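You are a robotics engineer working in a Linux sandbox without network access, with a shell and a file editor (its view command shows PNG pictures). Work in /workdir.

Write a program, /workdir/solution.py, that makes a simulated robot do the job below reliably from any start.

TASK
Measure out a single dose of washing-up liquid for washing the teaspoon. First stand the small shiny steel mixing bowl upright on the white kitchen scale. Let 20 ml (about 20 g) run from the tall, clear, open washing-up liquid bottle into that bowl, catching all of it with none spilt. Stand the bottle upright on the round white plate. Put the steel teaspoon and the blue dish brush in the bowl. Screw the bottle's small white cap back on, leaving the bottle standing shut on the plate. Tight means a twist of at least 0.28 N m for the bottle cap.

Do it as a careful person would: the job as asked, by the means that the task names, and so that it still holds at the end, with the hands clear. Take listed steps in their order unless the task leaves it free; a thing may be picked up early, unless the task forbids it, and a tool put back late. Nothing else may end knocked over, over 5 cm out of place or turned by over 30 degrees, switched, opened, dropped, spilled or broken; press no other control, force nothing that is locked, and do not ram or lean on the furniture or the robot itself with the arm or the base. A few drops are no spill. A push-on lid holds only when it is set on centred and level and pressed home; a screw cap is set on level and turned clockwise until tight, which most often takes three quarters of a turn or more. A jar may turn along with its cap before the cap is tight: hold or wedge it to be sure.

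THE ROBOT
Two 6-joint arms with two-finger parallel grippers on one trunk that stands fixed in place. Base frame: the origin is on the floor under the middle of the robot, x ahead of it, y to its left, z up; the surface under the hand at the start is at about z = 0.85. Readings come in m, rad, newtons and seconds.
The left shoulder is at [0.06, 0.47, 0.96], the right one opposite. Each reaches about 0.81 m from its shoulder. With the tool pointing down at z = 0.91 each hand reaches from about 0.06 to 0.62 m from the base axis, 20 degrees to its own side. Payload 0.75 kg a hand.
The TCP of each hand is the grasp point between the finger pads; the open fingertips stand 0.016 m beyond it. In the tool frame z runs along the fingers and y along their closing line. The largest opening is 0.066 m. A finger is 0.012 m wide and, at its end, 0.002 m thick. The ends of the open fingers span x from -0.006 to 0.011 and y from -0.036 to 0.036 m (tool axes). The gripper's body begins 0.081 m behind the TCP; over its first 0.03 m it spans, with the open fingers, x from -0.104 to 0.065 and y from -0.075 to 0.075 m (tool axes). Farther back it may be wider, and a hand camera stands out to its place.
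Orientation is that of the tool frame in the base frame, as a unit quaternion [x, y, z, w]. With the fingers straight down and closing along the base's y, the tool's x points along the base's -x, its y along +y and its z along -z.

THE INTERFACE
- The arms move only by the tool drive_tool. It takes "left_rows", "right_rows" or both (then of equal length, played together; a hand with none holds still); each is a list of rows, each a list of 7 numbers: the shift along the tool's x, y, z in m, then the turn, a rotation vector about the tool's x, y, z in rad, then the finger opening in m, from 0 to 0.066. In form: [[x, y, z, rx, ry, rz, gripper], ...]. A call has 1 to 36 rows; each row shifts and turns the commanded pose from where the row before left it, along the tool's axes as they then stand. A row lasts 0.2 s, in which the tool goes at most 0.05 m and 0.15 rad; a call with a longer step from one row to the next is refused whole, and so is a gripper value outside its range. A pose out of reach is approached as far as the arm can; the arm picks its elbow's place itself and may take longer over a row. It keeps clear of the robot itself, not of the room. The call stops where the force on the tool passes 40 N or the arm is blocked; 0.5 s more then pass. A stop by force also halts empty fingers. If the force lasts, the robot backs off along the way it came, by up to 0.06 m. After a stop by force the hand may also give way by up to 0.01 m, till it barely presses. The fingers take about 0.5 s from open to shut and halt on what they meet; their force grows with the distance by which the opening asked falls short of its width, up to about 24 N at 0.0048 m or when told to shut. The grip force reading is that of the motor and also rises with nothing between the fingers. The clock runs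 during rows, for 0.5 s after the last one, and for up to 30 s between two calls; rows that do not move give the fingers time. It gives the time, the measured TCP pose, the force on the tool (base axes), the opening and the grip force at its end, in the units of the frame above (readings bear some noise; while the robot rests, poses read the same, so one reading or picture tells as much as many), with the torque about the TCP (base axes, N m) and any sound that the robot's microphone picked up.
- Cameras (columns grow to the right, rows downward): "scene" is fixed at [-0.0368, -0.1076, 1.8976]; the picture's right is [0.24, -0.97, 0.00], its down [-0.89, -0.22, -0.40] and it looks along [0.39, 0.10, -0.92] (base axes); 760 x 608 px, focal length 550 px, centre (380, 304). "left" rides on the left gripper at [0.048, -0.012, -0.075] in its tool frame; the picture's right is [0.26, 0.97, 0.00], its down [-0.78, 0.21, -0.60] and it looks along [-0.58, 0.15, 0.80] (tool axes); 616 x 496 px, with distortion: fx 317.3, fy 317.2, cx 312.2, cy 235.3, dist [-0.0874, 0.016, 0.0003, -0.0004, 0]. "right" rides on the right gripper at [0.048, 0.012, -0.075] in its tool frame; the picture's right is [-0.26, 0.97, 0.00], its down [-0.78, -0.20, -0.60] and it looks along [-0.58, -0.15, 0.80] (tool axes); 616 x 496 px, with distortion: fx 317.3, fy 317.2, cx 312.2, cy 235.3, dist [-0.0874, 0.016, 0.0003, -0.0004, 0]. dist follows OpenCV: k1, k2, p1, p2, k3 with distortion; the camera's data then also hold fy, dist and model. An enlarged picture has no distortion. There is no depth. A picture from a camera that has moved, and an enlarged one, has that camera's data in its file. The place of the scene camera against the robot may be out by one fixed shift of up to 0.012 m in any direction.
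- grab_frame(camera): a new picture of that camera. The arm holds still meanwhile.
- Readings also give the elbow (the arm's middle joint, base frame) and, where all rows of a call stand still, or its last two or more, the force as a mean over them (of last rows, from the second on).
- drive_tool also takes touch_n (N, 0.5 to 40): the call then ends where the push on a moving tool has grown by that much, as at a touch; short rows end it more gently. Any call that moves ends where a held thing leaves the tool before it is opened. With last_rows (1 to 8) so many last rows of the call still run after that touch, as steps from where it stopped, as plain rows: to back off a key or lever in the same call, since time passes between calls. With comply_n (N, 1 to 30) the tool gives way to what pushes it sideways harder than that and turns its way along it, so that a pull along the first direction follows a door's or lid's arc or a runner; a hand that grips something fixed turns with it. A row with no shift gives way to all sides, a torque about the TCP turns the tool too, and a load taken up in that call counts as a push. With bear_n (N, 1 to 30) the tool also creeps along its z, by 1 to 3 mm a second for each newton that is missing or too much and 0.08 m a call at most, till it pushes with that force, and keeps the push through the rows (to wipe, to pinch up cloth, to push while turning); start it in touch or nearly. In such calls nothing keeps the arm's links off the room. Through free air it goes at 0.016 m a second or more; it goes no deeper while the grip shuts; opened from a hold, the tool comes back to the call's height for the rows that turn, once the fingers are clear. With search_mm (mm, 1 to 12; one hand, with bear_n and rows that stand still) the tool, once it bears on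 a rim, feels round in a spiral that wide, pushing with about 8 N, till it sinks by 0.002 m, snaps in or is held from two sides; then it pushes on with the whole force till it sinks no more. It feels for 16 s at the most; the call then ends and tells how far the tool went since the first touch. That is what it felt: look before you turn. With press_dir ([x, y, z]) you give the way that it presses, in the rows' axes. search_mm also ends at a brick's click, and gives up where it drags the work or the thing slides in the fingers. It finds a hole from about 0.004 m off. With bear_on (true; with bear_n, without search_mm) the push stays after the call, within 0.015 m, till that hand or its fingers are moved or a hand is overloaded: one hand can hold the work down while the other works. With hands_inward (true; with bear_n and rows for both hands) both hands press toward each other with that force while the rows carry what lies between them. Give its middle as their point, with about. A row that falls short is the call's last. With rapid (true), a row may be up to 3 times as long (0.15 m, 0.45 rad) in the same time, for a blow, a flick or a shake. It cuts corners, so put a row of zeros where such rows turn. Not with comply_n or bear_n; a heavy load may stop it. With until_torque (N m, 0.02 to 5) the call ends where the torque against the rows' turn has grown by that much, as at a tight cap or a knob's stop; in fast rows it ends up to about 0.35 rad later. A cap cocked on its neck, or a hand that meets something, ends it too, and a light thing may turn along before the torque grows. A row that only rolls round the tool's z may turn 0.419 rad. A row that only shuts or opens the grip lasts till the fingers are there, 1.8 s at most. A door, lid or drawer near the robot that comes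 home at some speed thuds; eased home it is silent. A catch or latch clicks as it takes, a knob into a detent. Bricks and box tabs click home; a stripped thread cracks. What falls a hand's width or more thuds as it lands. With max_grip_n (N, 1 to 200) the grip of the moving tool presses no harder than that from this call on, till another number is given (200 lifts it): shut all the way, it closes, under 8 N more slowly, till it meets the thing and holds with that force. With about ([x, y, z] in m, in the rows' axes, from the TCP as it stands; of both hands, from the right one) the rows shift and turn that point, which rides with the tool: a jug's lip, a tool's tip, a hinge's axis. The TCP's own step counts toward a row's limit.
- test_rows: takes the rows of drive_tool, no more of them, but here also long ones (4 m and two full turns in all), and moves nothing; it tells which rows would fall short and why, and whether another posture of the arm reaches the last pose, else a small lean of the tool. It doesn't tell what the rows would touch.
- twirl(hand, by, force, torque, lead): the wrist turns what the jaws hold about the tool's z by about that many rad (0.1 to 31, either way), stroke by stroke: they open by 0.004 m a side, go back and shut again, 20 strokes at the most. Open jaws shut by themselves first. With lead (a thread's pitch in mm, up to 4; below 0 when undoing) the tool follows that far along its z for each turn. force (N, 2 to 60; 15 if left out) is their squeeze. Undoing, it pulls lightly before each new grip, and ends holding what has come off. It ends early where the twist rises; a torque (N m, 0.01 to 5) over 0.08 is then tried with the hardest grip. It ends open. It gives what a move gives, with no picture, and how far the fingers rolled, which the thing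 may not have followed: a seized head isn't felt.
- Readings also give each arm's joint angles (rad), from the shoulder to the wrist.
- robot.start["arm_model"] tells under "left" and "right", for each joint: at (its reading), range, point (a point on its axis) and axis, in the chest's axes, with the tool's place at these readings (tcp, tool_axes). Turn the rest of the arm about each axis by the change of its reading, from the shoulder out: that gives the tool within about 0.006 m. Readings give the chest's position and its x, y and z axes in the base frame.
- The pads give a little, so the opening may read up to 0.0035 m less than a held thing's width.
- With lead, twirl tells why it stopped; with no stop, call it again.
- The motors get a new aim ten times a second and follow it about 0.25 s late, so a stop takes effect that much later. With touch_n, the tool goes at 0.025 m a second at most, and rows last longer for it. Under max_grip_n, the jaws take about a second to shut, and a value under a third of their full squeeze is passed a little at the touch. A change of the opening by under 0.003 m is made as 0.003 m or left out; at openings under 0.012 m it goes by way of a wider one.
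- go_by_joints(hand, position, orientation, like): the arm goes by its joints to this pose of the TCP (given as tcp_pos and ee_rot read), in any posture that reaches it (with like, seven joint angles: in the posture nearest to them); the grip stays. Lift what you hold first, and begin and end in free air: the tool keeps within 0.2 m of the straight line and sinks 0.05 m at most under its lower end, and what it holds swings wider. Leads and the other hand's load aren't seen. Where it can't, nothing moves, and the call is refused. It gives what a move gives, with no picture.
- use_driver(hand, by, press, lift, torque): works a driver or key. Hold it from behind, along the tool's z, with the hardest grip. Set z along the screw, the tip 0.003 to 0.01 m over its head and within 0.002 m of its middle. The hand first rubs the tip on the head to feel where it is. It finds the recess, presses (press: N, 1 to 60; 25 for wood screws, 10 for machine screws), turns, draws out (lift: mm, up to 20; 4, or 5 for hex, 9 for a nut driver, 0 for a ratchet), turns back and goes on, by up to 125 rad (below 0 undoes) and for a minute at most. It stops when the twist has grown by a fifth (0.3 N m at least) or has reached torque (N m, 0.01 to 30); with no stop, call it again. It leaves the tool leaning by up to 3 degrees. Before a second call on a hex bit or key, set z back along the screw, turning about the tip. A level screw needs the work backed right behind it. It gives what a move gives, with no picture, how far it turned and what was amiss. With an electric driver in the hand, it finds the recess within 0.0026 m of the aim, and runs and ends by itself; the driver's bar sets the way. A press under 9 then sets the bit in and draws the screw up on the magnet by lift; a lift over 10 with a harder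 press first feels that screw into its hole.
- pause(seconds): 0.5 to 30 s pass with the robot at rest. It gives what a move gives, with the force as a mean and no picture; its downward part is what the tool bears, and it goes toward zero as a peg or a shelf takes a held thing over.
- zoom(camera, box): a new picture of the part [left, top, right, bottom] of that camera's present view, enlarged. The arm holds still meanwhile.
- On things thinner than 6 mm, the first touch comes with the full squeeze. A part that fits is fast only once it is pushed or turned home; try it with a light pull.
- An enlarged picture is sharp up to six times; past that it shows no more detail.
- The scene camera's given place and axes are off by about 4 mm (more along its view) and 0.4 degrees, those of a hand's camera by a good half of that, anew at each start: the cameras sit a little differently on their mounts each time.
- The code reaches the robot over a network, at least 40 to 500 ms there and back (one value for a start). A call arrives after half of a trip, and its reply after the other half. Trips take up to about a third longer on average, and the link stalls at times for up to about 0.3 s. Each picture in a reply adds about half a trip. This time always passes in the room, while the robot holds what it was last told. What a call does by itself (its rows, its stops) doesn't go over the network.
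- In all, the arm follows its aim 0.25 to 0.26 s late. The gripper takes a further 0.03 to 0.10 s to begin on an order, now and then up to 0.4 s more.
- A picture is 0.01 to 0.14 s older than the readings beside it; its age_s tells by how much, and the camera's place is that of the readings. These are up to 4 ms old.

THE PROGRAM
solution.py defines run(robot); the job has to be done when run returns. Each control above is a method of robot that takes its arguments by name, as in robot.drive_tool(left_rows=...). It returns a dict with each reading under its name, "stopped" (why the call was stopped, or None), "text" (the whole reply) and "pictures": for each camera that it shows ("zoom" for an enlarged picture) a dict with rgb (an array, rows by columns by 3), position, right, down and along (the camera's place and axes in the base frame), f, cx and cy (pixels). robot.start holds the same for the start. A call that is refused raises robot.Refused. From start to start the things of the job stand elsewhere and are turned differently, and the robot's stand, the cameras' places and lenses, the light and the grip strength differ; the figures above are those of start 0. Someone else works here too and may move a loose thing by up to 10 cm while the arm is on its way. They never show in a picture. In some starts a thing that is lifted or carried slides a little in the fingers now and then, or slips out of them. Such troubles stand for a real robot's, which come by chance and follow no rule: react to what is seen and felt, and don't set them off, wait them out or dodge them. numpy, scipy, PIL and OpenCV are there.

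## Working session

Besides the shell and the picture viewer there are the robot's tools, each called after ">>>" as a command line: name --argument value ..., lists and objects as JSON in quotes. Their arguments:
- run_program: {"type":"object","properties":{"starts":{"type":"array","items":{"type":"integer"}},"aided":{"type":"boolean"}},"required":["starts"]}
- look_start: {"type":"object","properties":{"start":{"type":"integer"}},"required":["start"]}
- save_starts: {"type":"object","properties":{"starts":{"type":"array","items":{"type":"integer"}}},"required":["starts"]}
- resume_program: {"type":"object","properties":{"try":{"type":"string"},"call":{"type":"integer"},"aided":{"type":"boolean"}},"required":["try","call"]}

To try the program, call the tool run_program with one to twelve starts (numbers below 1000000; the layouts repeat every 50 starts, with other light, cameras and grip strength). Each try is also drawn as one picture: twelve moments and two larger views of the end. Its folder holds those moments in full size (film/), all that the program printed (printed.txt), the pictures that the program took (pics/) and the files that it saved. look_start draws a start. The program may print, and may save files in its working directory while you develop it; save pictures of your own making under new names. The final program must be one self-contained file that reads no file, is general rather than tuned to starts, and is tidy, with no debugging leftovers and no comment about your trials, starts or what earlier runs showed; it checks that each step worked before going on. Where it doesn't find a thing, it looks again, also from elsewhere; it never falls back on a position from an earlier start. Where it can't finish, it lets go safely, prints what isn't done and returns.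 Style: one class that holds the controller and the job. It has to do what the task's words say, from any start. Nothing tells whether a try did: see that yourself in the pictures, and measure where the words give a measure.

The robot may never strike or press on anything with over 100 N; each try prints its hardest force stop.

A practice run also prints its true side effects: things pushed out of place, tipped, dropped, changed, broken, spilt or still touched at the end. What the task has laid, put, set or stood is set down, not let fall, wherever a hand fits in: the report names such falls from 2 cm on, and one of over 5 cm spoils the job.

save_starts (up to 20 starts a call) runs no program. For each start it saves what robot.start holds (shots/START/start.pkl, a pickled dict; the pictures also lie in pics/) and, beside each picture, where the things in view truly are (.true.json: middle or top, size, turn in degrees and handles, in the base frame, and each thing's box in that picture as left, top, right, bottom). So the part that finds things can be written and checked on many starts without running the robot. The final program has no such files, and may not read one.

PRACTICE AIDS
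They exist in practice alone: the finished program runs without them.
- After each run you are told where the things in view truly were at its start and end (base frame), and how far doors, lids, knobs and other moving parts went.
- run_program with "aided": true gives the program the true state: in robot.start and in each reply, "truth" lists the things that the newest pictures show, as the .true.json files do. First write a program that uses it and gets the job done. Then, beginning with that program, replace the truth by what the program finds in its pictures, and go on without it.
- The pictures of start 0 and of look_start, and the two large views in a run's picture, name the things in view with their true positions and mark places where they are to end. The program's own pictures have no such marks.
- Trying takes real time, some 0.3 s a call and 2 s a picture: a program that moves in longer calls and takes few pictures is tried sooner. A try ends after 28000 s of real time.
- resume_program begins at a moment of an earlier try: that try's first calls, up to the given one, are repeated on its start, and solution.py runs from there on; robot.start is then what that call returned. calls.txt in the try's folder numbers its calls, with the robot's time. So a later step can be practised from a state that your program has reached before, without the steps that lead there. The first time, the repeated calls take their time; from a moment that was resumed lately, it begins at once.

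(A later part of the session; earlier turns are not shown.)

```bash
cd /workdir && for k in 8 18; do echo "== $k"; awk '/STEP put_spoon_in/{p=1} /STEP put_brush/{p=0} p' runs/021_start$k/log.txt | grep "LOCATE\|choose\|SEARCH" | cut -c1-150 | head -22;  grep "LOCATE spoon" runs/021_start$k/log.txt | head -3 | cut -c1-150; done
```

```text
== 8
[225 311.8 r1233] LOCATE spoon scene fit 0.40 LOW [0.4018 0.1398 0.85   1.5254] moved 1.1 off [104.8  85.8] -111.6 v225_scene.pkl 1.5s
[225 311.8 r1233] SEARCH spoon scene
[227 311.8 r1249] LOCATE spoon scene fit 0.39 LOW [ 0.2446 -0.093   0.85   -1.5883] moved 5.4 off [ -52.4 -147. ] 70.0 v227_scene.pkl 8.1s
[228 311.8 r1250] LOCATE spoon scene fit 0.41 LOW [ 0.666  -0.3298  0.85   -1.5695] moved 3.8 off [ 369.  -383.8] 71.1 v228_scene.pkl 1.3s
[229 311.8 r1252] LOCATE spoon scene fit 0.31 LOW [ 0.4436  0.2216  0.85   -2.4302] moved 2.9 off [146.6 167.6] 21.8 v229_scene.pkl 1.5s
[230 311.8 r1253] LOCATE spoon scene fit 0.40 LOW [0.5412 0.049  0.85   0.0768] moved 4.2 off [244.2  -5. ] 165.4 v230_scene.pkl 1.4s
[231 311.8 r1255] LOCATE spoon scene fit 0.43 LOW [0.4026 0.139  0.85   1.5527] moved 2.6 off [105.6  85. ] -110.0 v231_scene.pkl 1.9s
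[231 311.8 r1255] SEARCH spoon scene
[233 311.8 r1269] LOCATE spoon scene fit 0.39 LOW [ 0.2446 -0.093   0.85   -1.5815] moved 5.4 off [ -52.4 -147. ] 70.4 v233_scene.pkl 7.6s
[234 311.8 r1271] LOCATE spoon scene fit 0.43 OK [ 0.666  -0.3302  0.85   -1.5695] moved 3.4 off [ 369.  -384.2] 71.1 v234_scene.pkl 1.5s
[235 311.8 r1272] LOCATE spoon scene fit 0.43 LOW [0.4026 0.139  0.85   1.5527] moved 2.6 off [105.6  85. ] -110.0 v235_scene.pkl 1.4s
[236 311.8 r1274] LOCATE spoon scene fit 0.39 LOW [0.5412 0.049  0.85   0.0768] moved 4.2 off [244.2  -5. ] 165.4 v236_scene.pkl 1.5s
[237 311.8 r1275] LOCATE spoon scene fit 0.31 LOW [ 0.4436  0.2216  0.85   -2.4302] moved 2.9 off [146.6 167.6] 21.8 v237_scene.pkl 1.4s
[237 311.8 r1275]   choose NONE of 378 0.0s
    q, poses = self.choose(hand, plans(planned), (name, "counter", *touch), suits)
  File "solution.py", line 1637, in choose
    try: q,poses=super().choose(h,options,*a,**k)
  File "solution.py", line 327, in choose
[238 311.8 r1276] LOCATE spoon scene fit 0.41 LOW [ 0.666  -0.331   0.85   -1.5688] moved 0.8 off [ 369. -385.] 71.1 v238_scene.pkl 1.4s
[238 311.8 r1276] SEARCH spoon scene
[240 311.8 r1290] LOCATE spoon scene fit 0.39 LOW [ 0.2446 -0.093   0.85   -1.5883] moved 5.4 off [ -52.4 -147. ] 70.0 v240_scene.pkl 7.5s
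[241 311.8 r1292] LOCATE spoon scene fit 0.43 LOW [ 0.666  -0.329   0.85   -1.5695] moved 4.5 off [ 369. -383.] 71.1 v241_scene.pkl 1.5s
[53 72.8 r156] LOCATE spoon scene fit 0.38 LOW [ 0.2446 -0.093   0.85   -1.5815] moved 5.4 off [ -52.4 -147. ] 70.4 v053_scene.pkl 6.5s
[54 72.8 r158] LOCATE spoon scene fit 0.36 LOW [ 0.5414  0.2022  0.85   -0.1309] moved 3.2 off [244.4 148.2] 153.5 v054_scene.pkl 1.7s
[55 72.8 r159] LOCATE spoon scene fit 0.40 LOW [ 0.4588  0.2016  0.85   -3.0122] moved 0.9 off [161.8 147.6] -11.6 v055_scene.pkl 1.4s
== 18
[241 381.7 r1306] LOCATE spoon scene fit 0.71 OK [ 0.35   -0.1104  0.85    2.3434] moved 0.0 off [ 3.  -3.4] 0.3 v241_scene.pkl 1.5s
[241 381.7 r1306]   choose cost 2.17 best 0.00 378 q [ 1.16  0.84  0.78 -0.21  1.03  0.42] room 0.017 0.0s
[244 392.0 r1321] LOCATE spoon left fit 0.43 LOW [ 0.3484 -0.1104  0.85    2.3304] moved 1.6 off [ 1.4 -3.4] -0.5 v244_left.pkl 0.1s
[245 392.0 r1322] LOCATE spoon scene fit 0.38 LOW [ 0.3508 -0.112   0.85    2.357 ] moved 1.8 off [ 3.8 -5. ] 1.0 v245_scene.pkl 2.0s
[245 392.0 r1322] SEARCH spoon scene
[247 392.0 r1337] LOCATE spoon scene fit 0.46 OK [ 0.2932 -0.375   0.85    1.5166] moved 4.2 off [ -53.8 -268. ] -47.1 v247_scene.pkl 7.7s
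[248 392.0 r1338] LOCATE spoon scene fit 0.35 LOW [ 0.5104  0.0998  0.85   -2.8362] moved 8.2 off [163.4 206.8] 63.5 v248_scene.pkl 1.5s
[249 392.0 r1340] LOCATE spoon scene fit 0.29 LOW [ 0.7208 -0.5204  0.85    1.5153] moved 3.7 off [ 373.8 -413.4] -47.2 v249_scene.pkl 1.5s
[250 392.0 r1341] LOCATE spoon scene fit 0.35 LOW [0.6016 0.4342 0.85   1.7378] moved 1.8 off [254.6 541.2] -34.4 v250_scene.pkl 1.7s
[251 392.0 r1343] LOCATE spoon scene fit 0.40 LOW [ 0.454  -0.0006  0.85   -1.4834] moved 8.0 off [107.  106.4] 141.0 v251_scene.pkl 1.9s
[251 392.0 r1343]   choose NONE of 378 0.0s
    q, poses = self.choose(hand, plans(planned), (name, "counter", *touch), suits)
  File "solution.py", line 1637, in choose
    try: q,poses=super().choose(h,options,*a,**k)
  File "solution.py", line 327, in choose
[254 408.6 r1356] LOCATE spoon scene fit 0.47 OK [ 0.2928 -0.3754  0.85    1.5234] moved 0.6 off [ -54.2 -268.4] -46.7 v254_scene.pkl 1.3s
[254 408.6 r1356]   choose NONE of 378 0.0s
    q, poses = self.choose(hand, plans(planned), (name, "counter", *touch), suits)
  File "solution.py", line 1637, in choose
    try: q,poses=super().choose(h,options,*a,**k)
  File "solution.py", line 327, in choose
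[255 408.6 r1357] LOCATE spoon scene fit 0.44 OK [ 0.2932 -0.3762  0.85    1.5166] moved 0.9 off [ -53.8 -269.2] -47.1 v255_scene.pkl 1.3s
[54 82.8 r161] LOCATE spoon scene fit 0.68 OK [ 0.35   -0.1104  0.85    2.3434] moved 0.4 off [ 3.  -3.4] 0.3 v054_scene.pkl 4.9s
[241 381.7 r1306] LOCATE spoon scene fit 0.71 OK [ 0.35   -0.1104  0.85    2.3434] moved 0.0 off [ 3.  -3.4] 0.3 v241_scene.pkl 1.5s
[244 392.0 r1321] LOCATE spoon left fit 0.43 LOW [ 0.3484 -0.1104  0.85    2.3304] moved 1.6 off [ 1.4 -3.4] -0.5 v244_left.pkl 0.1s
```

```bash
cd /workdir; ls; wc -l src/*.py; cat src/a_head.py src/b_motion.py
```

```text
__pycache__
dev
mk.sh
mo.py
pics
py
runs
shots
solution.py
src
start0
tmp
tools_mont.py
  136 src/a_head.py
  385 src/b_motion.py
  257 src/c_camera.py
  115 src/d_edges.py
  134 src/d_finding.py
   89 src/e_handling.py
  479 src/f_job.py
    4 src/z_run.py
 1599 total
"""Dose 20 g of washing-up liquid into the bowl on the scale, add spoon and brush, and cap the bottle on the plate."""
import contextlib
import itertools

import cv2
import numpy as np
from scipy.optimize import least_squares
from scipy.sparse.csgraph import dijkstra
from scipy.spatial.transform import Rotation

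UP = np.array([0.0, 0.0, 1.0])
DEG = np.pi / 180
HANDS = ("left", "right")

# The arms: shoulders, link lengths, joint directions and joint ranges.
SHOULDER = {"left": np.array([0.06, 0.47, 0.96]), "right": np.array([0.06, -0.47, 0.96])}
SIDE = {"left": 1, "right": -1}
SIGN = {"left": np.array([-1.0, 1, 1, -1, 1, -1]), "right": np.ones(6)}
UPPER_ARM, UPPER_BEND, FOREARM, HAND = np.hypot(0.3, 0.06), np.arctan2(0.06, 0.3), 0.3, 0.2
LOWEST = np.array([-3.054, -1.815, 0.035, -3.054, -1.832, -3.054])
HIGHEST = np.array([3.054, 1.221, 3.106, 3.054, 2.199, 3.054])
OPEN = 0.066
HOUSING = [[0, -0.055, -0.092, 0.024], [0, 0.055, -0.092, 0.024], [0, 0, -0.11, 0.04], [0, 0, -0.16, 0.04],
           [0.045, 0, -0.095, 0.03], [-0.07, 0, -0.105, 0.036]]

# Heights and sizes of the things, in m.
COUNTER, HEADROOM = 0.85, 1.55
PAN_HEIGHT, DISPLAY = 0.018, np.array([-0.104, 0.0, 0.018])
PLATE_RADIUS, PLATE_HEIGHT, PLATE_FLOOR = 0.0995, 0.02, 0.006
BOWL_RADIUS, BOWL_HEIGHT = 0.103, 0.10
BOWL_INSIDE = np.array([[0.0, 0.044, 0.066, 0.082, 0.092, 0.098, 0.105], [0.002, 0.003, 0.016, 0.036, 0.06, 0.1, 0.1]])
BOTTLE_HEIGHT = 0.293
CAP_RADIUS, CAP_HEIGHT, CAP_DEPTH = 0.0165, 0.044, 0.017
DOSE, TIGHT = 20, 0.28

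# Balls (x, y, z, radius) that fill each thing, in its own frame: on what it stands, x along its length.
BALLS = {
    "scale": [[x, y, -0.042, 0.06] for x in (-0.07, 0.034) for y in (-0.028, 0.028)],
    "plate": [[0, 0, -0.08, 0.1]],
    "bowl": [[across * np.cos(a), across * np.sin(a), z, radius] for across, z, radius, count in
             ((0.1, 0.096, 0.004, 36), (0.088, 0.05, 0.008, 18), (0.062, 0.016, 0.008, 12))
             for a in np.arange(count) * 2 * np.pi / count],
    "bottle": [[x, 0, z, 0.023] for x in (-0.02, 0.02) for z in np.arange(0.023, 0.23, 0.033)]
              + [[0, 0, 0.245, 0.025], [0, 0, 0.278, 0.015]],
    "cap": [[0, 0, 0.017, 0.017], [0, 0, 0.033, 0.011]],
    "spoon": [[-0.067, 0, 0.004, 0.004], [-0.035, 0, 0.008, 0.004], [0, 0, 0.011, 0.003], [0.047, -0.006, 0.008, 0.008],
              [0.047, 0.006, 0.008, 0.008], [0.066, 0, 0.008, 0.004]],
    "brush": [[x, 0, 0.021 + 0.11 * x, 0.01] for x in np.arange(-0.115, 0.08, 0.0125)]
              + [[0.1 + x, y, z, 0.008] for x, y in ((0.017, 0), (0, 0.017), (0, -0.017), (-0.017, 0)) for z in (0.008, 0.031)],
}

# For each thing: the height of its middle, how far around it a picture has to reach, how far its edges move as it turns.
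FRAMES = {"scale": (0.018, 0.17, 0.09), "plate": (0.02, 0.135, 0), "bowl": (0.1, 0.14, 0), "bottle": (0.16, 0.14, 0.018),
          "cap": (0.02, 0.05, 0), "spoon": (0.008, 0.1, 0.055), "brush": (0.02, 0.16, 0.1)}
# The turn after which it looks the same, the grain at which it is searched for, and the fit that makes it certain.
PERIODS = {"scale": 2 * np.pi, "plate": 1e-9, "bowl": 1e-9, "bottle": np.pi, "cap": 1e-9, "spoon": 2 * np.pi, "brush": 2 * np.pi}
GRAINS = {"scale": 0.003, "plate": 0.004, "bowl": 0.003, "bottle": 0.002, "cap": 0.0017, "spoon": 0.002, "brush": 0.004}
CERTAIN = {"scale": 0.5, "plate": 0.42, "bowl": 0.32, "bottle": 0.38, "cap": 0.48, "spoon": 0.43, "brush": 0.4}
# The finger gaps between which it is held.
GAPS = {"bowl": (0.0015, 0.016), "bottle": (0.032, 0.047), "neck": (0.007, 0.032), "cap": (0.026, 0.036),
        "spoon": (0.001, 0.014), "brush": (0.008, 0.028)}

# What the cameras look for. BODIES are stacks of ovals (height, half length, half width), of which the silhouette shows.
# RINGS (x, y, z, radius) and OUTLINES (x, half width, z) are sharp edges.
BODIES = {
    "bottle": [[0, 0.001, 0.001], [0, 0.0404, 0.0205], [0.008, 0.0422, 0.0216], [0.06, 0.0428, 0.0225], [0.12, 0.0415, 0.022],
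               [0.16, 0.0403, 0.0213], [0.195, 0.0385, 0.0202], [0.23, 0.034, 0.0185], [0.255, 0.0259, 0.017],
               [0.2756, 0.0142, 0.0142], [0.292, 0.0132, 0.0132]],
    "cap": [[0, 0.001, 0.001], [0, 0.0165, 0.0165], [0.023, 0.016, 0.016]],
}
RINGS = {"scale": [[-0.104, -0.055, 0.02, 0.009]], "plate": [[0, 0, 0.019, 0.0992]],
         "bowl": [[0, 0, 0.099, 0.103], [0, 0, 0.099, 0.098]], "bottle": [[0, 0, 0.292, 0.0118]], "mouth": [[0, 0, 0, 0.0124]],
         "cap": [[0, 0, 0.0227, 0.0163], [0, 0, 0.0414, 0.0105]], "brush": [[0.104, 0, 0.032, 0.0205]]}
OUTLINES = {
    "scale": [[[-0.128, 0, 0.017], [-0.128, 0.065, 0.017], [-0.122, 0.079, 0.017], [-0.108, 0.085, 0.017], [0.072, 0.085, 0.017],
               [0.086, 0.079, 0.017], [0.092, 0.065, 0.017], [0.092, 0, 0.017]],
              [[-0.116, 0, 0.018], [-0.116, 0.03, 0.018], [-0.092, 0.03, 0.018], [-0.092, 0, 0.018]]],
    "spoon": [[[-0.0705, 0, 0.002], [-0.0685, 0.0034, 0.002], [-0.065, 0.0041, 0.0023], [-0.03, 0.0032, 0.0065], [0, 0.002, 0.011],
               [0.015, 0.002, 0.013], [0.022, 0.0027, 0.011], [0.026, 0.0065, 0.01], [0.032, 0.0117, 0.0095], [0.04, 0.0142, 0.009],
               [0.047, 0.0144, 0.009], [0.056, 0.0126, 0.009], [0.064, 0.0084, 0.01], [0.068, 0.004, 0.01], [0.069, 0, 0.01]]],
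    "brush": [[[-0.123, 0, 0.007], [-0.121, 0.0057, 0.007], [-0.114, 0.0105, 0.006], [-0.06, 0.0122, 0.009], [-0.03, 0.0112, 0.0145],
               [0, 0.009, 0.02], [0.035, 0.0074, 0.028], [0.07, 0.0087, 0.032], [0.086, 0.01, 0.032]]],
}

# The back and the right end of the counter are taken up: posts (x, y, radius, height), seen from the scale.
TAKEN = ([(0.265, y, 0.1, 0.095) for y in np.arange(-0.6, 0.7, 0.1)] + [(0.45, y, 0.13, 0.35) for y in np.arange(-0.9, 0.8, 0.15)]
         + [(0.06, -0.7, 0.07, 0.1), (0.06, -0.82, 0.07, 0.1), (0.26, -0.75, 0.12, 0.28), (0.3, 0.52, 0.15, 0.18)])
FRONT_EDGE, FREE_DEPTH = -0.268, 0.06

# The digits 0 to 9 of the scale's display: how much ink lies in each of 8 by 5 cells.
DIGITS = np.array([list(map(int, digit)) for digit in (
    "1797167276940589404994049850586828517961", "1692087920329200292002920019201394388877",
    "2798277287310670039302950295007833498877", "1798277286210660178101585110498727828972",
    "0059001990055911819154191967984449300191", "5889476210752208999443068000498627738971",
    "0698258264841109799397068850495827717971", "7789944367001930057001930049100670007600",
    "2798277176850663878158376940498606838982", "1797177286940588506949879011485628528971")]) / 9

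# The map of the counter: one cell a millimetre, rows toward the robot, columns to its right.
MAP_CORNER, MAP_SHAPE, CELL = np.array([0.80, 0.70]), (560, 1400), 0.001

# How far the cameras and the joints' zeros may be out: scene camera (turn, shift), then for
# each hand its six joints and its camera's mount (turn, shift).
SPREAD = np.r_[[0.007] * 3, [0.008] * 3,
               np.tile([0.007, 0.007, 0.008, 0.035, 0.035, 0.035] + [0.003] * 3 + [0.002] * 3, 2)]

# The outlines of the open fingertips in the left hand's picture (the right one's is its mirror
# image) when the camera sits as given, and their middles in the tool frame.
TIP_OUTLINES = np.array([[[122.1, 147.1], [211.3, 139.0], [209.0, 170.1], [167.6, 248.7]],
                         [[420.0, 301.9], [403.5, 215.8], [416.4, 190.4], [484.1, 228.1]]])
TIP_MIDDLES = np.array([[0.005, -0.036, 0.003], [0.005, 0.036, 0.003]])


class Job:
    """The controller of the two arms and the job that they do."""

    def __init__(self, robot):
        self.robot = robot
        self.reading = dict(robot.start)
        self.cameras = {name: self.view(name, picture) for name, picture in robot.start["pictures"].items()}
        self.errors = np.zeros(len(SPREAD))
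        self.sightings = []
        self.tips = {}
        self.marks = None
        self.shapes = {}
        self.command = {hand: self.read_joints(hand) for hand in HANDS}
        self.in_step = {hand: True for hand in HANDS}
        self.trim = {hand: np.zeros((2, 6)) for hand in HANDS}
        self.grip = {hand: OPEN for hand in HANDS}
        self.load = {hand: np.zeros((0, 4)) for hand in HANDS}
        self.obstacles = {"shoulders": [(x, y, 0.08, z + 0.03) for x, y, z in SHOULDER.values()]}
        self.found = {}
        self.held = {}
        self.taken_at = {}
        self.empty_weight = self.weight = self.plate_home = None
        self.cap_tight = False

    # ------------------------------------------------------------------ geometry

    @staticmethod
    def turn(vector):
        return Rotation.from_rotvec(vector).as_matrix()

    @staticmethod
    def turn_vector(matrix):
        return Rotation.from_matrix(matrix).as_rotvec()

    @staticmethod
    def about_y(angle):
        c, s = np.cos(angle), np.sin(angle)
        return np.array([[c, 0, s], [0, 1, 0], [-s, 0, c]])

    @staticmethod
    def about_z(angle):
        c, s = np.cos(angle), np.sin(angle)
        return np.array([[c, -s, 0], [s, c, 0], [0, 0, 1]])

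    @staticmethod
    def heading(angle):
        return np.array([np.cos(angle), np.sin(angle), 0.0])

    @staticmethod
    def bearing(vector):
        return np.arctan2(vector[1], vector[0])

    @staticmethod
    def wrap(angle, period=2 * np.pi):
        return (angle + period / 2) % period - period / 2

    @staticmethod
    def at_height(point, z):
        return np.array([point[0], point[1], z])

    @staticmethod
    def apart(a, b):
        return float(np.hypot(a[0] - b[0], a[1] - b[1]))

    def tool(self, azimuth, pitch, roll=0.0):
        """Tool axes with the fingers along the azimuth, pitched down; without roll the camera is underneath."""
        return self.about_z(azimuth) @ self.about_y(np.pi / 2 + pitch) @ self.about_z(roll)

    # ------------------------------------------------------------------ the arm's model

    def links(self, hand, q):
        """Elbow, wrist, TCP and tool axes at the joint angles q."""
        q = q * SIGN[hand]
        swing = self.about_z(q[0])
        elbow = SHOULDER[hand] + UPPER_ARM * swing @ self.about_y(q[1] + UPPER_BEND)[:, 2]
        axes = swing @ self.about_y(q[1] + q[2])
        wrist = elbow + FOREARM * axes[:, 2]
        axes = axes @ self.about_z(q[3]) @ self.about_y(q[4]) @ self.about_z(q[5])
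        return elbow, wrist, wrist + HAND * axes[:, 2], axes

    def forward(self, hand, q):
        return self.links(hand, q)[2:]

    def postures(self, hand, point, axes, margin=0.03):
        """The joint angles, at most two sets, that bring the tool to a pose."""
        wrist = point - HAND * axes[:, 2] - SHOULDER[hand]
        far = np.linalg.norm(wrist)
        if not 0.1 < far < UPPER_ARM + FOREARM - 0.0005:
            return []
        swing, slant = self.bearing(wrist), np.arccos(wrist[2] / far)
        upper = slant - np.arccos((UPPER_ARM ** 2 + far ** 2 - FOREARM ** 2) / (2 * UPPER_ARM * far)) - UPPER_BEND
        fore = slant + np.arccos((FOREARM ** 2 + far ** 2 - UPPER_ARM ** 2) / (2 * FOREARM * far))
        rest = (self.about_z(swing) @ self.about_y(fore)).T @ axes
        first, bend = np.arctan2(rest[1, 2], rest[0, 2]), np.arccos(np.clip(rest[2, 2], -1, 1))
        last = np.arctan2(rest[2, 1], -rest[2, 0])
        wrists = ((first, bend, last), (self.wrap(first + np.pi), -bend, self.wrap(last + np.pi)))
        both = [np.array([swing, upper, fore - upper, *angles]) * SIGN[hand] for angles in wrists]
        return [q for q in both if self.slack(hand, q) > margin]

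    def slack(self, hand, q):
        """How far the nearest joint is from the end of its range."""
        read = q - self.zeros(hand)
        return min((read - LOWEST).min(), (HIGHEST - read).min())

    def zeros(self, hand, errors=None):
        """What has to be added to the joint readings to give the true angles."""
        first = 6 + 12 * HANDS.index(hand)
        return (self.errors if errors is None else errors)[first:first + 6]

    def read_joints(self, hand):
        return np.array(self.reading[hand + "_joint angles"], float)[[0, 1, 3, 4, 5, 6]]

    def joints(self, hand):
        return self.read_joints(hand) + self.zeros(hand)

    def pose(self, hand):
        """Where the tool truly is."""
        point, axes = self.forward(hand, self.joints(hand))
        return point + self.reading[hand + "_tcp_pos"] - self.forward(hand, self.read_joints(hand))[0], axes

    def gap(self, hand):
        return self.reading[hand + "_finger_gap"]

    def play(self, hand, q):
        """How far each joint stays off its command when it was last moved upward (row 0) or downward (row 1)."""
        elbow, wrist, point, _ = self.links(hand, q)
        outward = self.heading(q[0] * SIGN[hand][0])
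        torque = outward @ (8.1 * elbow + 9.2 * wrist + 3.1 * point - 20.4 * SHOULDER[hand])
        usual = [[-2, 1.6 * torque - 6.5, -3, -3.6, -5, -4], [3, 4.2 * torque + 15, 14, 3.9, 5, 4]]
        return np.array(usual) / 1000 + self.trim[hand]

    # ------------------------------------------------------------------ paths

    def trace(self, hand, poses, q=None, step=0.02, turn=0.1):
        """Joint angles, one set a row, along straight lines through the poses; None if the arm can't follow."""
        q = self.joints(hand) if q is None else q
        start, path = self.forward(hand, q), []
        for point, axes in poses:
            twist = self.turn_vector(start[1].T @ axes)
            count = int(max(np.linalg.norm(point - start[0]) / step, np.linalg.norm(twist) / turn)) + 1
            for share in np.arange(1, count + 1) / count:
                choices = self.postures(hand, start[0] + share * (point - start[0]), start[1] @ self.turn(share * twist), 0.01)
                if not choices:
                    return None
                nearest = min(choices, key=lambda choice: np.abs(choice - q).max())
                if np.abs(nearest - q).max() > 0.9:
                    return None
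                path += self.sweep(q, nearest, 0.2)
                q = nearest
            start = point, axes
        return path

    @staticmethod
    def sweep(start, end, step=0.1):
        """Joint angles, one set a row, along a straight line in joint space."""
        count = int(np.abs((end - start) / step).max()) + 1
        return [start + (end - start) * (k + 1) / count for k in range(count)]

    def gripper(self, hand):
        """Balls (x, y, z, radius) in the tool frame that fill what is held, the fingertips and the rest of the hand."""
        half = max(self.grip[hand], 0.01) / 2
        fingers = [[0.002, side * (half + out), z, radius] for out, z, radius in
                   ((0.002, 0.01, 0.007), (0.008, -0.02, 0.012), (0.016, -0.05, 0.018)) for side in (-1, 1)]
        return np.vstack([self.load[hand], fingers, HOUSING])

    def body(self, hand, q):
        """Balls that fill the gripper and the forearm at the joint angles q."""
        elbow, wrist, point, axes = self.links(hand, q)
        balls = self.gripper(hand)
        balls[:, :3] = point + balls[:, :3] @ axes.T
        return np.vstack([balls, np.c_[np.linspace(wrist, elbow, 6), np.full(6, 0.04)]])

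    def clearances(self, hand, path, touch=()):
        """At each posture of a path, the room between the arm and the counter, the things and the other arm.

        The fingertips and what they hold may touch the things named."""
        balls = np.array([self.body(hand, q) for q in path])
        x, y, z, radius = np.moveaxis(balls, -1, 0)
        rooms = {"counter": z - COUNTER, "ceiling": HEADROOM - z}
        for name, posts in self.obstacles.items():
            a, b, across, top = np.transpose(posts)[:, :, None, None]
            rooms[name] = np.sqrt((np.sqrt((x - a) ** 2 + (y - b) ** 2) - across).clip(0) ** 2 + (z - top).clip(0) ** 2).min(0)
        other = HANDS[1 - HANDS.index(hand)]
        for k, ball in enumerate(self.body(other, self.joints(other))):
            rooms[k] = np.linalg.norm(balls[..., :3] - ball[:3], axis=2) - ball[3] - 0.02
        for name in set(touch) & set(rooms):
            rooms[name][:, :2 + len(self.load[hand])] = np.inf
        return (np.min(list(rooms.values()), axis=0) - radius).min(1)

    def clearance(self, hand, path, touch=()):
        return self.clearances(hand, path, touch).min()

    def spills(self, hand, path):
        """Whether a path tips the open bottle too far."""
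        name, _, turn = self.held.get(hand, (None,) * 3)
        return name == "bottle" and any(self.forward(hand, q)[1][2] @ turn[:, 2] < 0.85 for q in path)

    def choose(self, hand, options, touch=(), suits=None, from_here=False):
        """The best of the options (cost, poses) that the arm can follow: the posture to begin in, and the poses."""
        here, best = self.joints(hand), (np.inf, None, None)
        for cost, poses in sorted(options, key=lambda option: option[0]):
            if cost >= best[0]:
                break
            for q in [here] if from_here else self.postures(hand, *poses[0]):
                path = self.trace(hand, poses, q, 0.03, 0.2) if suits is None or suits(q) else None
                if path is None:
                    continue
                room = self.clearance(hand, path, touch)
                slack, elbow = min(self.slack(hand, step) for step in path), min(step[2] for step in path)
                total = (cost + 60 * max(0.018 - room, 0) + 4 * max(0.15 - slack, 0) + 3 * max(0.85 - elbow, 0)
                         + (0.15 if hand in self.held else 0.03) * np.abs(q - here).max())
                if room > 0.002 and elbow > 0.4 and total < best[0]:
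                    best = total, q, poses
        if best[1] is None:
            raise RuntimeError(f"the {hand} arm has no way to do it")
        return best[1:]

    def can(self, hand, options, *more):
        """Whether the arm can follow one of the options."""
        try:
            return bool(self.choose(hand, options, *more))
        except RuntimeError:
            return False

    def waypoints(self, hand, start, goal, count):
        """Postures that a way between two postures might go through: withdrawn, raised and scattered ones."""
        nodes, chance = [], np.random.default_rng(count)
        for q in (start, goal):
            point, axes = self.forward(hand, q)
            inward = -self.heading(self.bearing(point - SHOULDER[hand]))
            for shift in (0.05 * UP, 0.1 * UP + 0.05 * inward, -0.05 * axes[:, 2], 0.03 * UP - 0.1 * axes[:, 2],
                          0.06 * UP + 0.14 * inward):
                nodes += (self.trace(hand, [(point + shift, axes)], q, 0.05) or [])[-1:]
        for share in chance.uniform(-0.2, 1.2, count).clip(0, 1):
            bend = chance.uniform([-0.7, -0.8, -0.9, -0.3, -0.5, 0], [0.7, 0.15, 0.5, 0.3, 0.5, 0])
            q = start + share * (goal - start) + chance.uniform(0.2, (count / 90) ** 0.4) * bend
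            if self.held.get(hand, [None])[0] == "bottle":
                axes = self.tool(q[0] * SIGN[hand][0] + chance.normal(0, 0.7), 0)
                nodes += self.postures(hand, self.links(hand, q)[1] + HAND * axes[:, 2], axes)
            else:
                nodes.append(q)
        return nodes

    def route(self, hand, goal, count=90):
        """The shortest free path to a posture through a net of waypoints."""
        start = self.joints(hand)
        nodes = np.array([start, goal, *self.waypoints(hand, start, goal, count)])
        room = np.array([min(self.clearance(hand, [q]), 0.035) * (self.slack(hand, q) > 0) for q in nodes])
        room[2:][(room[2:] < max(min(0.03, *room[:2]), 0.003)) | (nodes[2:, 2] < min(0.85, *nodes[:2, 2]) - 0.1)] = -np.inf
        pace = np.array([0.06, 0.06, 0.07, 0.13, 0.12, 0.14]) * (0.7 if len(self.load[hand]) else 1)
        changes = np.abs(nodes[:, None] - nodes)
        cost = 3 + np.linalg.norm(changes / pace, axis=2)
        cost[np.isinf(room)] = cost[:, np.isinf(room)] = 0
        wrist_straightens = np.outer(nodes[:, 4], nodes[:, 4]) < 0.1 * changes[..., 4] + 0.01
        cost[wrist_straightens & (changes[..., 3] > 1.2 * changes[..., 4] + 0.05)] = 0
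        free = {}
        for _ in range(5 * count):
            before = dijkstra(cost, indices=0, return_predecessors=True)[1]
            if before[1] < 0:
                break
            way = [1]
            while way[0]:
                way.insert(0, before[way[0]])
            for a, b in zip(way, way[1:]):
                if (a, b) not in free:
                    path = self.sweep(nodes[a], nodes[b], pace)
                    ends = np.minimum(room[a] + 0.003 * np.arange(len(path)), room[b] + 0.003 * np.arange(len(path))[::-1])
                    if self.spills(hand, path) or (self.clearances(hand, path) < np.minimum(ends - 0.004, 0.03)).any():
                        cost[a, b] = cost[b, a] = 0
                        break
                    free[a, b] = path
            else:
                return [q for edge in zip(way, way[1:]) for q in free[edge]]
        if count > 300:
            raise RuntimeError(f"the {hand} arm has no free way")
        return self.route(hand, goal, 2 * count)

    # ------------------------------------------------------------------ moving

    def ask(self, control, **arguments):
        reply = getattr(self.robot, control)(**arguments)
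        self.reading.update(reply)
        return reply

    def rows(self, hand, start, end):
        """The rows that take the commanded pose from one set of joint angles to another."""
        (point, axes), (to_point, to_axes) = self.forward(hand, start), self.forward(hand, end)
        shift, twist = axes.T @ (to_point - point), self.turn_vector(axes.T @ to_axes)
        if np.linalg.norm(shift) < 0.049 and np.linalg.norm(twist) < 0.148:
            return [[*map(float, shift), *map(float, twist), float(self.grip[hand])]]
        return self.rows(hand, start, (start + end) / 2) + self.rows(hand, (start + end) / 2, end)

    def drive(self, hand, path, free=True, caution=1.0, after=None):
        """Follow a path of true joint angles, commanding past each joint's play. In free air, learn that play."""
        if not self.in_step[hand]:
            self.fall_in_step(hand)
        last = self.read_joints(hand) if after is None else after - self.zeros(hand)
        begin, behind, rows = last, last - self.command[hand], []
        moved = np.zeros(6)
        for q in path:
            aim = q - self.zeros(hand)
            change, play = aim - last, self.play(hand, q)
            behind = behind + (np.where(change > 0, *play) - behind) * caution * (1 - np.exp(-np.abs(change) / 0.002))
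            moved = np.where(change * moved >= 0, moved + change, change)
            command = np.clip(aim - behind, LOWEST + 0.002, HIGHEST - 0.002)
            rows += self.rows(hand, self.command[hand], command)
            self.command[hand], last = command, aim
        for first in range(0, len(rows), 36):
            stopped = self.ask("drive_tool", **{hand + "_rows": rows[first:first + 36]})["stopped"]
            if stopped:
                self.in_step[hand] = False
                return stopped
        if free:
            now = self.read_joints(hand)
            miss = now - self.command[hand] - np.where(moved > 0, *self.play(hand, path[-1]))
            for joint in np.nonzero((np.abs(moved) > 0.003) & (np.abs(now - begin) > 0.002))[0]:
                self.trim[hand][int(moved[joint] < 0), joint] += 0.6 * np.clip(miss[joint], -0.02, 0.02)
        return None

    def fall_in_step(self, hand):
        """After a stop the commanded pose is unknown: command one outright that leaves the arm where it is."""
        read = self.read_joints(hand)
        command = np.clip(read - self.play(hand, read).mean(0), LOWEST + 0.01, HIGHEST - 0.01)
        point, axes = self.forward(hand, command)
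        self.ask("go_by_joints", hand=hand, position=point.tolist(), like=np.insert(command, 2, 0).tolist(),
                 orientation=Rotation.from_matrix(axes).as_quat().tolist())
        self.command[hand], self.in_step[hand] = command, True

    def settle(self, hand, point, axes, within=0.0015):
        """Take out what is left of the tool's error, sparing the sticky shoulder where the other joints can do it."""
        def error(pose):
            return np.r_[point - pose[0], 0.12 * self.turn_vector(axes @ pose[1].T)]

        for _ in range(8):
            off = error(self.pose(hand))
            if np.linalg.norm(off[:3]) < within and np.linalg.norm(off[3:]) < 1.3 * within:
                return
            q = self.joints(hand)
            here = error(self.forward(hand, q))
            slopes = np.array([here - error(self.forward(hand, q + 1e-4 * joint)) for joint in np.eye(6)]).T / 1e-4
            effort = np.array([0.02, 0.03, 0.03, 0.02, 0.02, 0.02])
            change = np.linalg.solve(slopes.T @ slopes + np.diag(effort ** 2), slopes.T @ off)
            if abs(change[1]) < 0.005:
                effort[1] = 10
                change = np.linalg.solve(slopes.T @ slopes + np.diag(effort ** 2), slopes.T @ off)
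            if self.drive(hand, [q + change], caution=0.85):
                return

    def line(self, hand, poses, step):
        path = self.trace(hand, poses, step=step)
        if path is None:
            raise RuntimeError(f"the {hand} arm can't follow its line")
        return path

    def follow(self, hand, path, free=True, after=None):
        """Drive along a path, and tell whether that went in one go.

        A nearly straight arm reads its joints' friction as a great force, so there it goes on after a stop by force."""
        for stops in range(6):
            stopped = self.drive(hand, path, free, after=after)
            if not stopped:
                return stops == 0
            q = self.joints(hand)
            if "force" not in stopped or q[2] > 0.95:
                break
            nearest = np.abs(path - q).max(1).argmin()
            path, after = self.sweep(q, path[nearest], 0.02) + path[nearest + 1:], None
        raise RuntimeError(f"the {hand} arm was {stopped}")

    def move(self, hand, *poses, step=0.012, within=None, free=True):
        """Take the tool along straight lines through the poses."""
        self.follow(hand, self.line(hand, poses, step), free)
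        if within:
            self.settle(hand, *poses[-1], within)

    def lower(self, hand, point, axes, above, below):
        """Let the tool down in steps, from above a point to below it, until something bears it."""
        self.move(hand, (point + above * UP, axes), within=0.003)
        path, heights = [self.joints(hand)] + self.line(hand, [(point - below * UP, axes)], 0.003), []
        for last, q in zip(path, path[1:]):
            if not self.follow(hand, [q], False, last):
                heights = []
            heights.append(self.pose(hand)[0][2])
            if len(heights) > 2 and heights[-3] - heights[-1] < 0.0018:
                return

    def roll(self, hand, angle, **options):
        """Turn the tool about its fingers from wherever it is commanded to be."""
        count = int(abs(angle) / 0.1) + 1
        self.in_step[hand] = False
        self.ask("drive_tool", **{hand + "_rows": [[0, 0, 0, 0, 0, angle / count, self.grip[hand]]] * count}, **options)

    def travel(self, hand, goal):
        """Take the arm to a posture through free air."""
        self.follow(hand, self.route(hand, goal))
        if np.abs(self.joints(hand) - goal)[3:].max() > 0.3:
            self.in_step[hand] = False
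            self.follow(hand, self.route(hand, goal))

    def fingers(self, hand, opening):
        self.grip[hand] = float(np.clip(opening, 0, OPEN))
        self.ask("drive_tool", **{hand + "_rows": [[0, 0, 0, 0, 0, 0, self.grip[hand]]] * 2})

    def park(self, hand):
        """Hold the hand beside its shoulder, out of the scene camera's way."""
        point = np.array([0.2, 0.63 * SIDE[hand], 1.16])
        goal = self.postures(hand, point, self.tool(0.85 * SIDE[hand], 90 * DEG))[0]
        if np.abs(self.joints(hand) - goal).max() > 0.15:
            self.travel(hand, goal)
```

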